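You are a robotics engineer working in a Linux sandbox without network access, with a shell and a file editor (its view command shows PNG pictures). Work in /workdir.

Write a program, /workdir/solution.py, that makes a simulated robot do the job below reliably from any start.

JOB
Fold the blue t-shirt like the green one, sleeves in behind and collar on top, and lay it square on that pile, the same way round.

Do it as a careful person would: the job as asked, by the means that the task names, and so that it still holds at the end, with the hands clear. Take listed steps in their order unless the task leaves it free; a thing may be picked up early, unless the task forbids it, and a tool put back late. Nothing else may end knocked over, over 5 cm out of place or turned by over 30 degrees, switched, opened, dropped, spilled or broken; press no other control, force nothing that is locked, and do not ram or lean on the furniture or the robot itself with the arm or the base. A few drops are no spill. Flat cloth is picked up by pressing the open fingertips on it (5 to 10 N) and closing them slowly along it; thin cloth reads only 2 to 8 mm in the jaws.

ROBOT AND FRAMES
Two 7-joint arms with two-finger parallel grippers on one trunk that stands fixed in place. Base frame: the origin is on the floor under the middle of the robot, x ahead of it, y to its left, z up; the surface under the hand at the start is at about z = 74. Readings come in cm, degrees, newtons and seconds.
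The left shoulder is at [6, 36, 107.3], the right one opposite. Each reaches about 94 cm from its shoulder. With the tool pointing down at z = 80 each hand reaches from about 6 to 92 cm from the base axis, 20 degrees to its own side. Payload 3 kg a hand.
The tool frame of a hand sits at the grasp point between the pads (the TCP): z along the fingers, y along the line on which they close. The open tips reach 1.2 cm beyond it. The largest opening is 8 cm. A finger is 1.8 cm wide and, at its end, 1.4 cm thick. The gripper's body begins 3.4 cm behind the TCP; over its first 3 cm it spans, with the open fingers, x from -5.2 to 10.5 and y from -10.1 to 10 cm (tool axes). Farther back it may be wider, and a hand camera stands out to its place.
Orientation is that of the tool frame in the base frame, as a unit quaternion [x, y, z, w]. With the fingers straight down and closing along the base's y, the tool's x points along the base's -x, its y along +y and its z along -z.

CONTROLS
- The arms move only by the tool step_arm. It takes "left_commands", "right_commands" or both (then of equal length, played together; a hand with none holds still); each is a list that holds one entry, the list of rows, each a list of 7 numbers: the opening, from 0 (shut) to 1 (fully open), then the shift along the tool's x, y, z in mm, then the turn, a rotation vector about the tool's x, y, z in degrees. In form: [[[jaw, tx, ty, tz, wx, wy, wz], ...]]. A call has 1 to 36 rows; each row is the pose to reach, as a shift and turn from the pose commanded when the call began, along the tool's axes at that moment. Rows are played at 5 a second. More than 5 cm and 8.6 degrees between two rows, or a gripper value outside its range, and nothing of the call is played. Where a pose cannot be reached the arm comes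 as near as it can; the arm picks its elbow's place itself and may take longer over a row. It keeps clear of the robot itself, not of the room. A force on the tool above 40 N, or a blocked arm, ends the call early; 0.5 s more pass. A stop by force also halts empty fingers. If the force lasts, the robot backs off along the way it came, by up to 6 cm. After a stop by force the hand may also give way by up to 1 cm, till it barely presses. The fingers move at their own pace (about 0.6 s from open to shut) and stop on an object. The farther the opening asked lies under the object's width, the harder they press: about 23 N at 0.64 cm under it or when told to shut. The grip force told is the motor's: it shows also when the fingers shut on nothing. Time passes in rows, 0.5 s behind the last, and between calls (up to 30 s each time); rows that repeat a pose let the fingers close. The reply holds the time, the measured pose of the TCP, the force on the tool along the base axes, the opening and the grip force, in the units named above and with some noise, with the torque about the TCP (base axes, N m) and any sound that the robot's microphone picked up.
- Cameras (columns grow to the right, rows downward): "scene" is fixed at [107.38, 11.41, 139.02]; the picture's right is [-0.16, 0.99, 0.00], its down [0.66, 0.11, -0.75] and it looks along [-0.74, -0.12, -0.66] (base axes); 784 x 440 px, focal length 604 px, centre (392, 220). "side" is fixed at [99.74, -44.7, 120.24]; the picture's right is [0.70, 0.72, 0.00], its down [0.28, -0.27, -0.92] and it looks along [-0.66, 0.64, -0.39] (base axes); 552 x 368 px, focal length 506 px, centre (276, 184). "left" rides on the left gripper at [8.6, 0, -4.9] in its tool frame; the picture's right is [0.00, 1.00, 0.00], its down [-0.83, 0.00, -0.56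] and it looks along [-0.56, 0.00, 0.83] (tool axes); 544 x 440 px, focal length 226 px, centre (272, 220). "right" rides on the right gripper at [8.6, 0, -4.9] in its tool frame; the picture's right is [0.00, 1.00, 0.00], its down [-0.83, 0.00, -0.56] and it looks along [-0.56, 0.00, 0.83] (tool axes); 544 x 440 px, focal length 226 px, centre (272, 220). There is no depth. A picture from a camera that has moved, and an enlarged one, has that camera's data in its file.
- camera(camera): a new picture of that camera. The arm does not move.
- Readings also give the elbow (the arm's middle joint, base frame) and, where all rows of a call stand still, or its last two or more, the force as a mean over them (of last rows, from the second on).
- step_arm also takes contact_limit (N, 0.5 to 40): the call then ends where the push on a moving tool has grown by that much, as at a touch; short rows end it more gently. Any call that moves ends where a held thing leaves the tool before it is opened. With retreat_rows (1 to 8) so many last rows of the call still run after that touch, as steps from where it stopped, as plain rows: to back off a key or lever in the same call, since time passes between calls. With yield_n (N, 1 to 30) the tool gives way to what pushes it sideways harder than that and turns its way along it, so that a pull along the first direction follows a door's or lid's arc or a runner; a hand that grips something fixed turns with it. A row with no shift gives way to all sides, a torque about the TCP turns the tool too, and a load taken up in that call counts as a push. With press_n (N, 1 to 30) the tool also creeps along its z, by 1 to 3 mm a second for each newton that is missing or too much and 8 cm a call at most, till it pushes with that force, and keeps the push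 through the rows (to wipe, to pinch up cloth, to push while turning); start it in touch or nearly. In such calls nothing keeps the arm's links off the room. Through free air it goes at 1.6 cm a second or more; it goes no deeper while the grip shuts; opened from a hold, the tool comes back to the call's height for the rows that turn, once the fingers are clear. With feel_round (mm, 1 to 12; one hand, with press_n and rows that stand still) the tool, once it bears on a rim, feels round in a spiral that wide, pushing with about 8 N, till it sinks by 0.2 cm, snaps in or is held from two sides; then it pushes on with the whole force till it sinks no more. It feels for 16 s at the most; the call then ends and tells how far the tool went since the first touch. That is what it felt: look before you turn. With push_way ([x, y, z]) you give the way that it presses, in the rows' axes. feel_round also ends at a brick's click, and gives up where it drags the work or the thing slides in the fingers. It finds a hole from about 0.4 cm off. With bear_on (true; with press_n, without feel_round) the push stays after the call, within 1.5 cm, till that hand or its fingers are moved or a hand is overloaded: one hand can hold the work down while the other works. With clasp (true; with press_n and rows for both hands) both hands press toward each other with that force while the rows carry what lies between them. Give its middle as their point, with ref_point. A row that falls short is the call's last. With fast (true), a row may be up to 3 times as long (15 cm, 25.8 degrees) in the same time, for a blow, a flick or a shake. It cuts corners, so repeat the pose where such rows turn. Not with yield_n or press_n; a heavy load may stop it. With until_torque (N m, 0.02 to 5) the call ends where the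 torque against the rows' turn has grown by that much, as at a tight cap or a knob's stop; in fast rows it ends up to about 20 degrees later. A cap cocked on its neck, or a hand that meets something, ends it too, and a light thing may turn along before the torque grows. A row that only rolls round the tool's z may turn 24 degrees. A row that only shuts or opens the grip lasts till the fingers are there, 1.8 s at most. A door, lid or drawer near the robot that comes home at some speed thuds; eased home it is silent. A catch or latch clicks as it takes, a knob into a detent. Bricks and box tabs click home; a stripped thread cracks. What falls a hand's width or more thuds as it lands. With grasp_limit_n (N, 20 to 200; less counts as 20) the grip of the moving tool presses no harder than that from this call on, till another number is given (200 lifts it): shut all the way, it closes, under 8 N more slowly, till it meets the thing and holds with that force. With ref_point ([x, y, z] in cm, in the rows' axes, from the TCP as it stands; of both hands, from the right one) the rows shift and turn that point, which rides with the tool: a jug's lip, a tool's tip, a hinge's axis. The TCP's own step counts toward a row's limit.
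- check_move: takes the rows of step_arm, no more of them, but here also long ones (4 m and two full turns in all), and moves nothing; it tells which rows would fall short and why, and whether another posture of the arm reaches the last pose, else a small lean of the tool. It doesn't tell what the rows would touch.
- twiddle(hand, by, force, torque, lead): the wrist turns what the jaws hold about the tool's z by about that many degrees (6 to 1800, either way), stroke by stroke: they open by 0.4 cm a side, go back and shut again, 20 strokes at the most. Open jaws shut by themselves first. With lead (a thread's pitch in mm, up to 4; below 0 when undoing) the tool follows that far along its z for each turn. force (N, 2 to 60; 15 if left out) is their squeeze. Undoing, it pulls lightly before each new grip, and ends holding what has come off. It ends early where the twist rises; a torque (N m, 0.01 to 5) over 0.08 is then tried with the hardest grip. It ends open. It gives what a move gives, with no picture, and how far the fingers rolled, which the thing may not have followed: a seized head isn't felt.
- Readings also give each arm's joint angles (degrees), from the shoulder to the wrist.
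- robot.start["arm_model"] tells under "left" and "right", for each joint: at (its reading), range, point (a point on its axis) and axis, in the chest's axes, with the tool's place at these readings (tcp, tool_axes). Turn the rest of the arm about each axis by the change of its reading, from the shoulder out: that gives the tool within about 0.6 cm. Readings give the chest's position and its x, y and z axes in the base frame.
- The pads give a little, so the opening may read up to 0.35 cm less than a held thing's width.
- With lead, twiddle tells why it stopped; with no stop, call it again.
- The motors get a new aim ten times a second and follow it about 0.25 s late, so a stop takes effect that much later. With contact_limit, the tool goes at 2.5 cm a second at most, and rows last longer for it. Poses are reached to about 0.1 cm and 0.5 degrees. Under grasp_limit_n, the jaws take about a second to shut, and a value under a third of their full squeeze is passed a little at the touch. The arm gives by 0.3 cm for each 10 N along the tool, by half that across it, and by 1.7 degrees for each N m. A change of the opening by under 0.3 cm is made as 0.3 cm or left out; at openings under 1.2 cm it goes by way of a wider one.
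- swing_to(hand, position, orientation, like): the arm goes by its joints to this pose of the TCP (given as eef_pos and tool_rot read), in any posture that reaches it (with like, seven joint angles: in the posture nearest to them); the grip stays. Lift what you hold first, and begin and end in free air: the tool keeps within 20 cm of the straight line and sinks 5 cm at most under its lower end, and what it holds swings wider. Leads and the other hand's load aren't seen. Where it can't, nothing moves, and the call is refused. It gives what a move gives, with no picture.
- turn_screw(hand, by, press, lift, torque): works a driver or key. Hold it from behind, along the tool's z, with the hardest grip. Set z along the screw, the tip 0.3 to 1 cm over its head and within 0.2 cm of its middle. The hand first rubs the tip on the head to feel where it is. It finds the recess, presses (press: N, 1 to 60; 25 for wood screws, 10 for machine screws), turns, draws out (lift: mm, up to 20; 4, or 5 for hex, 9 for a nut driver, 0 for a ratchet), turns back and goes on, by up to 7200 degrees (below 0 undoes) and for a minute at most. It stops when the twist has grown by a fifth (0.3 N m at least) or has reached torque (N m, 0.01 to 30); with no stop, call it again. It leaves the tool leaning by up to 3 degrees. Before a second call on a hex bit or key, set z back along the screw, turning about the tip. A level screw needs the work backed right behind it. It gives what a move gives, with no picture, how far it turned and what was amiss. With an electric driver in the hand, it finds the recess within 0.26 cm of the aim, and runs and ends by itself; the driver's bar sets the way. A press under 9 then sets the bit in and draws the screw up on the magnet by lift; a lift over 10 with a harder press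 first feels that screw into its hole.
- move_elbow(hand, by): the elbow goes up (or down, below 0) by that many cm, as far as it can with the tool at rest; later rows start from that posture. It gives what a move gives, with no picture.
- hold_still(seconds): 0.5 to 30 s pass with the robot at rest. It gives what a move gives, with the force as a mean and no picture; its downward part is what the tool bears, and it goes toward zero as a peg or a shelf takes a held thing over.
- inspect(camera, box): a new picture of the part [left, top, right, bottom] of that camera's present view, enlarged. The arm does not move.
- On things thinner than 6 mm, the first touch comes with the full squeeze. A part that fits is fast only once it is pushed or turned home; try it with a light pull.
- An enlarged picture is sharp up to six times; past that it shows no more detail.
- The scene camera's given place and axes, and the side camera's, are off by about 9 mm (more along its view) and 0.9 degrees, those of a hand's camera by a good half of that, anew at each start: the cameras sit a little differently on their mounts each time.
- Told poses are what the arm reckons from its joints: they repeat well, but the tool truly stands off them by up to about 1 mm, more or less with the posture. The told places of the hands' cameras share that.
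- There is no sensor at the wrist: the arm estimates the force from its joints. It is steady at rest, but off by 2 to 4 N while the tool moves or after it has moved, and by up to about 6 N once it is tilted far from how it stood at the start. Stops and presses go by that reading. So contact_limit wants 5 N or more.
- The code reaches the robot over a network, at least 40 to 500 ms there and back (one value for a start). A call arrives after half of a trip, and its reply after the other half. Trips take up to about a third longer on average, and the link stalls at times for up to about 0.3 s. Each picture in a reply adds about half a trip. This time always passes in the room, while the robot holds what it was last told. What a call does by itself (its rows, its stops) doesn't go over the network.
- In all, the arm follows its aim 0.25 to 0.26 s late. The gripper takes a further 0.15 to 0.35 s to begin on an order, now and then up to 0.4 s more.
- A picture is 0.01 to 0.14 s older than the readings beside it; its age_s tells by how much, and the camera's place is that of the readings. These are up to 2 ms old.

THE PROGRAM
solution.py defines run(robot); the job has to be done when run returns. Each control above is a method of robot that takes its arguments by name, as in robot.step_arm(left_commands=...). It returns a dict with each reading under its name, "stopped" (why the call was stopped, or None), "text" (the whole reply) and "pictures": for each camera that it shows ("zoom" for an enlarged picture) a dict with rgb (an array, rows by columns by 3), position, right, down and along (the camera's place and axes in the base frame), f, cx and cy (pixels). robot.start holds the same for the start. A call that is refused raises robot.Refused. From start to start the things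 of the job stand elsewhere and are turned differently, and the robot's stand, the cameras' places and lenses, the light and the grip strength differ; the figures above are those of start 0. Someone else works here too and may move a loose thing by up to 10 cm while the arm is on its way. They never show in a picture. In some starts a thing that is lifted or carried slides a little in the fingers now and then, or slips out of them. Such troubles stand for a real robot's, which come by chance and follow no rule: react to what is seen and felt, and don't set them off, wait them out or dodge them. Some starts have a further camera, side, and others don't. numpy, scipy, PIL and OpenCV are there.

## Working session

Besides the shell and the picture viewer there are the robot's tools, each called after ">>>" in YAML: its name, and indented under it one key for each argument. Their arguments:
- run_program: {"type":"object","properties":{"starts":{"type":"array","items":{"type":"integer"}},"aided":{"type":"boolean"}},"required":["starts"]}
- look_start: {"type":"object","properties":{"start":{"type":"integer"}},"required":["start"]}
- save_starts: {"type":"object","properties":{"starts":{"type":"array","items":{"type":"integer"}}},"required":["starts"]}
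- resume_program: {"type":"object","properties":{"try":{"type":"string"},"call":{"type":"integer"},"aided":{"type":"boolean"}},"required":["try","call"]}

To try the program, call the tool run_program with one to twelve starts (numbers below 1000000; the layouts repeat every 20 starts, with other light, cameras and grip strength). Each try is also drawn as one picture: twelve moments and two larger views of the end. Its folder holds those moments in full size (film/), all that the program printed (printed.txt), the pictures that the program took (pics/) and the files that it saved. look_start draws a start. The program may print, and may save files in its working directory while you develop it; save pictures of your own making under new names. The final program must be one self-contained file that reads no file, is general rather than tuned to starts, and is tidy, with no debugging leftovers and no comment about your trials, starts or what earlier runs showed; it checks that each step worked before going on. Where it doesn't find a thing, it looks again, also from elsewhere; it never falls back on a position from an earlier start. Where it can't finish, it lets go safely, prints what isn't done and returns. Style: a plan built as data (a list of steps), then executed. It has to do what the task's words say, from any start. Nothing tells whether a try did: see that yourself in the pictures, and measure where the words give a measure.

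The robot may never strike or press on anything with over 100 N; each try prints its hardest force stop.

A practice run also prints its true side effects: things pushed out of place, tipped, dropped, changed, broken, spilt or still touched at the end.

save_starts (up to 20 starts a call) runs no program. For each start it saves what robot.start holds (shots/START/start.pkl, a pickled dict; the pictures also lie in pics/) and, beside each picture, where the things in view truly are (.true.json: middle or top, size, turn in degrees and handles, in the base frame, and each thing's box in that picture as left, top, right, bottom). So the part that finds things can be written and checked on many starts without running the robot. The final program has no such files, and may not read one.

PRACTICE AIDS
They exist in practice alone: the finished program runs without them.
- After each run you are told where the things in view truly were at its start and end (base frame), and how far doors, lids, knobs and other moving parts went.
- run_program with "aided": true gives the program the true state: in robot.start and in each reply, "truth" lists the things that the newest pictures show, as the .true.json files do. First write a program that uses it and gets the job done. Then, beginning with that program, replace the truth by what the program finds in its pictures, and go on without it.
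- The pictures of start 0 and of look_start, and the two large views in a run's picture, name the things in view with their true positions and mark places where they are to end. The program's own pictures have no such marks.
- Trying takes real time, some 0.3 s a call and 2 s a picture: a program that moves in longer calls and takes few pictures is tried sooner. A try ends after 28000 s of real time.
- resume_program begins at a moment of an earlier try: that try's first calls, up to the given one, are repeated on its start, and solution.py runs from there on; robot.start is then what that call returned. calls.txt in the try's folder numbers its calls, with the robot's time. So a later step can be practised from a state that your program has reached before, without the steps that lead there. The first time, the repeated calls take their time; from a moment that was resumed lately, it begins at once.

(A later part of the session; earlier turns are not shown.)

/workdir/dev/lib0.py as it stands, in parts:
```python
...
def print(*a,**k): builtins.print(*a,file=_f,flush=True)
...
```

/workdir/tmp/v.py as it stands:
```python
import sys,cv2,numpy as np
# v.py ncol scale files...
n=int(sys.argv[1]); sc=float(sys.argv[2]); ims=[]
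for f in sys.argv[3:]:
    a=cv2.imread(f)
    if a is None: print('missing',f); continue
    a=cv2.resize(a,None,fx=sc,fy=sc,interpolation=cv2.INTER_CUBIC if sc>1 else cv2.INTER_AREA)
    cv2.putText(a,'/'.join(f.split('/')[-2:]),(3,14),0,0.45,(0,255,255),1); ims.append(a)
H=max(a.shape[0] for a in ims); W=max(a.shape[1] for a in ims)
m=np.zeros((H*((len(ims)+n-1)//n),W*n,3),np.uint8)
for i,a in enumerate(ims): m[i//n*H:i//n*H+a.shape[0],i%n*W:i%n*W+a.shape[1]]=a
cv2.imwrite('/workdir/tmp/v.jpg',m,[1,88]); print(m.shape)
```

```bash
cd /workdir; grep -h "TRUTH laid" runs/031_start{5,12}/log.txt runs/030_start0/log.txt; grep -vE "PIC|PLAN" runs/031_start12/log.txt | cut -c1-230 | sed -n 91,125p; python - <<'E'
import pickle,glob,numpy as np
for s in range(20):
    try: st=pickle.load(open(f'shots/{s}/start.pkl','rb'))
    except Exception as e: print(s,e); continue
    p=st['pictures']; print(s,np.round(p['scene']['position']),np.round(p['scene']['along'],2),round(p['scene']['f']), p['scene']['rgb'].shape, np.round(p['side']['position']) if 'side' in p else None)
E
```

```text
[ 3199] TRUTH laid blue t-shirt [65.8, -17.9, 79.8] None [[77.4, -13.0, 78.3], [73.9, -20.7, 79.0], [64.3, -14.3, 79.6], [70.9, -19.0, 78.2]] [76.1, -22.3, 78.6] 0.26
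[ 3199] TRUTH laid folded green t-shirt [66.4, -16.7, 77.1] -92.0 None None None
[ 3199] TRUTH laid folded grey t-shirt [67.4, -16.6, 75.0] -94.0 None None None
[ 3203] TRUTH laid blue t-shirt [65.8, -17.9, 79.8] None [[77.4, -13.0, 78.3], [73.9, -20.7, 79.0], [64.3, -14.3, 79.6], [70.9, -19.0, 78.2]] [76.1, -22.3, 78.6] 0.26
[ 3203] TRUTH laid folded green t-shirt [66.4, -16.7, 77.1] -92.0 None None None
[ 3203] TRUTH laid folded grey t-shirt [67.4, -16.6, 75.0] -94.0 None None None
[ 2930] TRUTH laid blue t-shirt [69.4, -22.1, 79.4] None [[78.3, -21.9, 78.3], [78.7, -26.2, 79.2], [73.0, -18.7, 79.1], [66.1, -23.0, 78.2]] [80.4, -21.6, 79.5] 0.27
[ 2930] TRUTH laid folded green t-shirt [71.4, -22.2, 77.1] -91.0 None None None
[ 2930] TRUTH laid folded grey t-shirt [72.5, -22.0, 75.0] -92.0 None None None
[ 3005] TRUTH laid blue t-shirt [67.2, -34.4, 79.4] None [[75.5, -37.7, 78.3], [74.1, -41.7, 79.1], [71.9, -32.6, 79.1], [63.8, -33.8, 78.2]] [77.6, -38.3, 79.5] 0.28
[ 3005] TRUTH laid folded green t-shirt [69.1, -35.2, 77.1] -114.0 None None None
[ 3005] TRUTH laid folded grey t-shirt [69.9, -34.9, 75.0] -115.0 None None None
[  358] TRUTH laid blue t-shirt [66.7, -25.9, 79.6] None [[76.5, -25.9, 78.3], [76.5, -26.4, 79.3], [70.8, -20.8, 79.4], [66.3, -30.2, 78.2]] [77.6, -25.9, 79.6] 0.25
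[  358] TRUTH laid folded green t-shirt [68.2, -24.8, 77.1] -90.0 None None None
[  358] TRUTH laid folded grey t-shirt [69.2, -24.5, 75.0] -92.0 None None None
[  361] TRUTH laid_side blue t-shirt [66.7, -25.9, 79.6] None [[76.5, -25.9, 78.3], [76.5, -26.4, 79.3], [70.8, -20.8, 79.4], [66.3, -30.2, 78.2]] [77.6, -25.9, 79.6] 0.25
[  361] TRUTH laid_side folded green t-shirt [68.2, -24.8, 77.1] -90.0 None None None
[  361] TRUTH laid_side folded grey t-shirt [69.2, -24.5, 75.0] -92.0 None None None
[  364] TRUTH laid_scene blue t-shirt [66.7, -25.9, 79.6] None [[76.5, -25.9, 78.3], [76.5, -26.4, 79.3], [70.8, -20.8, 79.4], [66.3, -30.2, 78.2]] [77.6, -25.9, 79.6] 0.25
[  364] TRUTH laid_scene folded green t-shirt [68.2, -24.8, 77.1] -90.0 None None None
[  364] TRUTH laid_scene folded grey t-shirt [69.2, -24.5, 75.0] -92.0 None None None
[ 2584] 222s swing swing<look<locate_half r:[55.2,7.9,112.0]F[3,1,0]w7.96q[32,25,10,76,2,87,41] 
[ 2585] HALF Frame(centre=(52.38339114064599+8.474301866141998j), turn=-3.122130462115706)
[ 2592] 227s swing swing<approach_in_line<lay_on_pile r:[70.0,-25.0,100.0]F[2,1,-1]w7.96q[-22,26,37,100,-18,60,-149] 
[ 2595] 230s swing swing<approach_in_line<lay_on_pile l:[45.4,12.5,100.0]F[2,1,0]w3.19q[41,-16,-10,154,-37,24,59] 
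[ 2598] 232s step_ approach_in_line<lay_on_pile<run r:[70.8,-0.4,88.0]F[1,-1,-1]w7.96q[6,52,33,76,-29,60,-134] 
[ 2611] 235s step_ pinch<take<lay_on_pile l:[54.2,0.5,76.0]F[0,-1,1]w4.85q[49,39,-17,119,-61,4,95] r:[70.9,-0.3,76.0]F[3,0,1]w4.81q[9,64,28,72,-33,52,-133] 
[ 2712] 243s step_ pinch<take<lay_on_pile l:[54.4,0.5,75.9]F[-1,0,7]w0.66q[49,40,-17,119,-61,4,95] r:[71.0,-0.2,75.8]F[3,1,8]w0.69q[9,64,28,72,-33,51,-133] 
[ 2730] 244s step_ take<lay_on_pile<run l:[54.2,0.6,79.1]F[1,-2,-2]w0.64q[46,34,-14,122,-58,7,90] r:[70.7,-0.4,79.0]F[1,1,0]w0.68q[8,60,29,75,-32,53,-133] 
[ 2819] 251s step_ lay_on_pile<run<run l:[61.6,-27.0,112.9]F[4,-1,0]w0.64q[62,41,-12,66,-49,48,80] r:[78.2,-27.3,112.9]F[2,-2,-1]w0.68q[-12,39,32,58,-20,88,-164] 
[ 2883] 258s step_ lay_on_pile<run<run l:[61.5,-29.4,81.8]F[2,-1,0]w0.64q[58,70,-10,53,-42,36,87] r:[78.1,-29.6,81.7]F[1,1,0]w0.68q[-16,54,28,81,-29,53,-159] 
[ 2914] 260s step_ release<lay_on_pile<run l:[61.4,-29.3,91.6]F[2,0,-1]w3.25q[58,59,-8,61,-41,39,83] r:[78.0,-29.7,91.4]F[2,0,-1]w3.18q[-18,45,31,82,-26,60,-160] 
[ 2917] 263s step_ lay_on_pile<run<run l:[49.7,-1.9,99.6]F[1,-2,-1]w3.25q[48,4,-6,131,-33,30,68] 
[ 2917] STEP check the fold
[ 2920] 266s swing swing<rest<look l:[44.0,42.0,106.0]F[1,-1,-3]w3.25q[-9,-28,0,148,0,60,0] 
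[ 2925] 271s swing swing<look<check_shirt r:[62.4,-22.3,112.0]F[1,0,-1]w3.18q[2,10,12,96,0,83,14] 
[ 2926] 273s step_ swing<look<check_shirt r:[62.4,-22.3,112.0]F[1,0,-1]w7.97q[2,10,12,96,0,83,14] 
[ 2930] TRUTH laid blue t-shirt [69.4, -22.1, 79.4] None [[78.3, -21.9, 78.3], [78.7, -26.2, 79.2], [73.0, -18.7, 79.1], [66.1, -23.0, 78.2]] [80.4, -21.6, 79.5] 0.27
[ 2930] TRUTH laid folded green t-shirt [71.4, -22.2, 77.1] -91.0 None None None
[ 2930] TRUTH laid folded grey t-shirt [72.5, -22.0, 75.0] -92.0 None None None
[ 2930] STEP put the pile back
[ 2933] 276s swing swing<push_pile<return_pile r:[71.7,-8.0,91.9]F[1,0,-1]w7.97q[20,50,14,66,-34,83,-48] 
[ 2934] 277s step_ push_pile<return_pile<run r:[71.6,-7.9,83.1]F[1,1,1]w7.97q[21,57,13,66,-36,77,-45] 
[ 2937] 280s step_ push_pile<return_pile<run r:[71.6,-8.0,75.7]F[0,-2,0]w7.97q[22,65,11,62,-36,72,-44] 
[ 2992] 283s step_ push_pile<return_pile<run r:[72.8,-25.1,75.8]F[1,2,2]w7.97q[10,58,7,74,-30,69,-37] 
[ 2998] 285s step_ push_pile<return_pile<run r:[74.3,-21.4,92.1]F[0,-1,-1]w7.97q[12,49,9,66,-27,86,-42] 
[ 2998] STEP check the fold
[ 3002] 288s swing swing<look<check_shirt r:[59.7,-35.2,112.0]F[3,-1,0]w7.97q[-41,3,43,106,-2,81,2] 
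[ 3005] TRUTH laid blue t-shirt [67.2, -34.4, 79.4] None [[75.5, -37.7, 78.3], [74.1, -41.7, 79.1], [71.9, -32.6, 79.1], [63.8, -33.8, 78.2]] [77.6, -38.3, 79.5] 0.28
[ 3005] TRUTH laid folded green t-shirt [69.1, -35.2, 77.1] -114.0 None None None
[ 3005] TRUTH laid folded grey t-shirt [69.9, -34.9, 75.0] -115.0 None None None
0 [107.  11. 139.] [-0.74 -0.12 -0.66] 604 (440, 784, 3) [100. -45. 120.]
1 [ 22.  56. 131.] [ 0.55 -0.7  -0.45] 604 (440, 784, 3) [ 18. -60. 114.]
2 [ 95. -42. 139.] [-0.54  0.59 -0.6 ] 604 (440, 784, 3) [ 17. -61. 105.]
3 [ 90. -52. 135.] [-0.51  0.65 -0.57] 604 (440, 784, 3) [  29. -102.  112.]
4 [107.  -7. 129.] [-0.8   0.21 -0.56] 604 (440, 784, 3) [ 91.  63. 112.]
5 [106.  49. 130.] [-0.72 -0.46 -0.52] 604 (440, 784, 3) [ 13.  67. 116.]
6 [ 92. -25. 146.] [-0.49  0.45 -0.75] 572 (440, 784, 3) [106.  52. 113.]
7 [ 92. -49. 137.] [-0.53  0.62 -0.58] 604 (440, 784, 3) [ 16. -64. 110.]
8 [ 87. -51. 129.] [-0.5   0.67 -0.54] 604 (440, 784, 3) [103.  45. 117.]
9 [ 96. -44. 138.] [-0.57  0.51 -0.64] 604 (440, 784, 3) [ 93.  53. 109.]
10 [104.  35. 136.] [-0.63 -0.49 -0.61] 604 (440, 784, 3) [ 24. -59. 119.]
11 [112. -30. 138.] [-0.83  0.09 -0.55] 604 (440, 784, 3) [ -9. -74. 108.]
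12 [ 89. -35. 142.] [-0.55  0.52 -0.65] 604 (440, 784, 3) [ 92.  60. 114.]
13 [ 90. -36. 144.] [-0.5   0.52 -0.69] 604 (440, 784, 3) [109.  43. 109.]
14 [106. -20. 133.] [-0.76  0.26 -0.6 ] 604 (440, 784, 3) [ 81.  55. 121.]
15 [107. -14. 136.] [-0.69  0.28 -0.67] 602 (440, 784, 3) [113.  45. 115.]
16 [ 94. -59. 136.] [-0.59  0.57 -0.56] 582 (440, 784, 3) [108.  29. 113.]
17 [104.  36. 150.] [-0.63 -0.27 -0.73] 604 (440, 784, 3) [101. -42. 115.]
18 [108. -25. 139.] [-0.73  0.26 -0.63] 604 (440, 784, 3) [ 18. -63. 118.]
19 [107.  17. 138.] [-0.73 -0.21 -0.65] 604 (440, 784, 3) [101. -46. 120.]
```

```bash
cd /workdir; python tmp/v.py 2 1 runs/031_start5/laid.png runs/031_start12/laid.png; python -c "
from PIL import Image; im=Image.open('runs/031_start12/film.png'); print(im.size)"
```

```text
(440, 1088, 3)
(1280, 1000)
```

View /workdir/runs/031_start12/film.png

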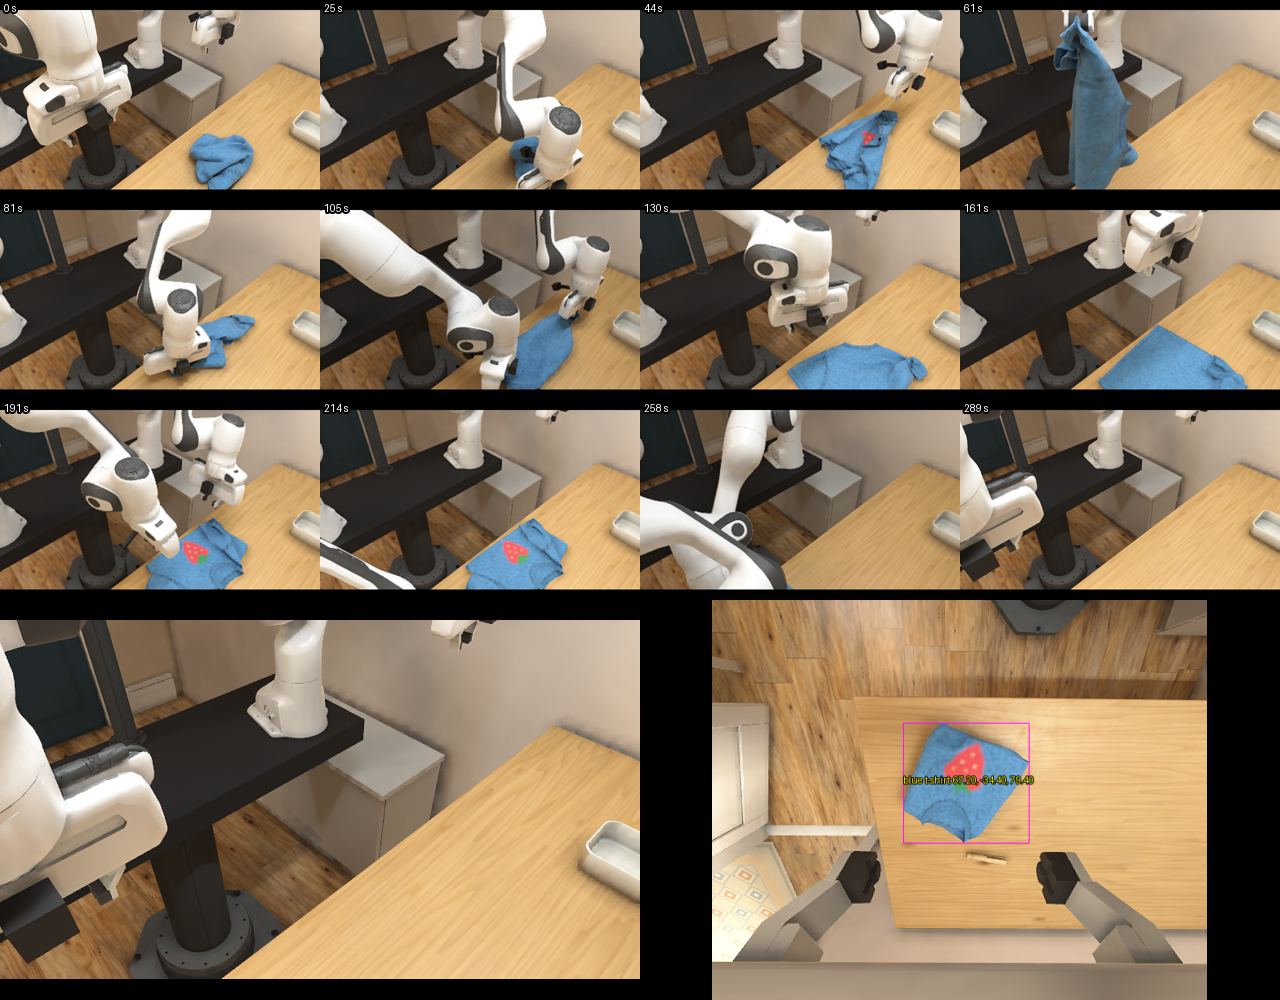

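```bash
cd /workdir; python - <<'E'
import json,glob
for s in range(20):
    d={}
    for f in glob.glob(f'shots/{s}/pics/*.true.json'):
        j=json.load(open(f))
        for t in (j if isinstance(j,list) else j.get('things',j.get('truth'))): d[t['name']]=t
    print(s,[(n[:12],[round(v) for v in (t.get('centre') or t.get('top'))],t.get('size'),t.get('yaw')) for n,t in d.items() if 'grey' not in n and 'blue' not in n])
E
```

```text
0 [('folded green', [67, -37, 77], [18.9, 22.9, 2.1], -96.0)]
1 [('folded green', [70, -35, 77], [18.9, 22.9, 2.1], -66.0), ('wooden peg', [90, -28, 75], [1.7, 11.0, 1.7], -10.0), ('tub', [85, 46, 76], [12.0, 17.0, 5.0], -90.0)]
2 [('folded green', [70, -35, 77], [18.9, 22.9, 2.1], -87.0), ('wooden peg', [90, -32, 75], [1.7, 11.0, 1.7], -10.0), ('tub', [85, 40, 76], [12.0, 17.0, 5.0], -90.0)]
3 [('tub', [90, 36, 76], [12.0, 17.0, 5.0], -90.0), ('folded green', [73, -36, 77], [18.9, 22.9, 2.1], -82.0)]
4 [('folded green', [69, -30, 77], [18.9, 22.9, 2.1], -100.0)]
5 [('folded green', [66, -17, 77], [18.9, 22.9, 2.1], -92.0)]
6 [('folded green', [70, -34, 77], [18.9, 22.9, 2.1], -83.0), ('tub', [85, 40, 76], [12.0, 17.0, 5.0], -90.0)]
7 [('folded green', [70, -36, 77], [18.9, 22.9, 2.1], -82.0), ('wooden peg', [90, -32, 75], [1.7, 11.0, 1.7], -10.0)]
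8 [('folded green', [71, -31, 77], [18.9, 22.9, 2.1], -101.0), ('tub', [85, 36, 76], [12.0, 17.0, 5.0], -90.0)]
9 [('folded green', [69, -48, 77], [18.9, 22.9, 2.1], -106.0), ('tub', [85, 30, 76], [12.0, 17.0, 5.0], -90.0)]
10 [('folded green', [73, -31, 77], [18.9, 22.9, 2.1], -86.0)]
11 [('folded green', [22, -78, 77], [18.9, 22.9, 2.1], -119.0)]
12 [('folded green', [69, -35, 77], [18.9, 22.9, 2.1], -114.0)]
13 [('folded green', [70, -36, 77], [18.9, 22.9, 2.1], -102.0)]
14 [('folded green', [71, -35, 77], [18.9, 22.9, 2.1], -91.0)]
15 [('folded green', [73, -34, 77], [18.9, 22.9, 2.1], -90.0)]
16 [('folded green', [70, -44, 77], [18.9, 22.9, 2.1], -80.0)]
17 [('folded green', [66, -23, 77], [18.9, 22.9, 2.1], -93.0), ('wooden peg', [90, -18, 75], [1.7, 11.0, 1.7], -10.0)]
18 [('folded green', [69, -36, 77], [18.9, 22.9, 2.1], -75.0), ('wooden peg', [90, -38, 75], [1.7, 11.0, 1.7], -10.0)]
19 [('folded green', [69, -45, 77], [18.9, 22.9, 2.1], -69.0), ('tub', [85, 36, 76], [12.0, 17.0, 5.0], -90.0), ('wooden peg', [90, -38, 75], [1.7, 11.0, 1.7], -10.0)]
```

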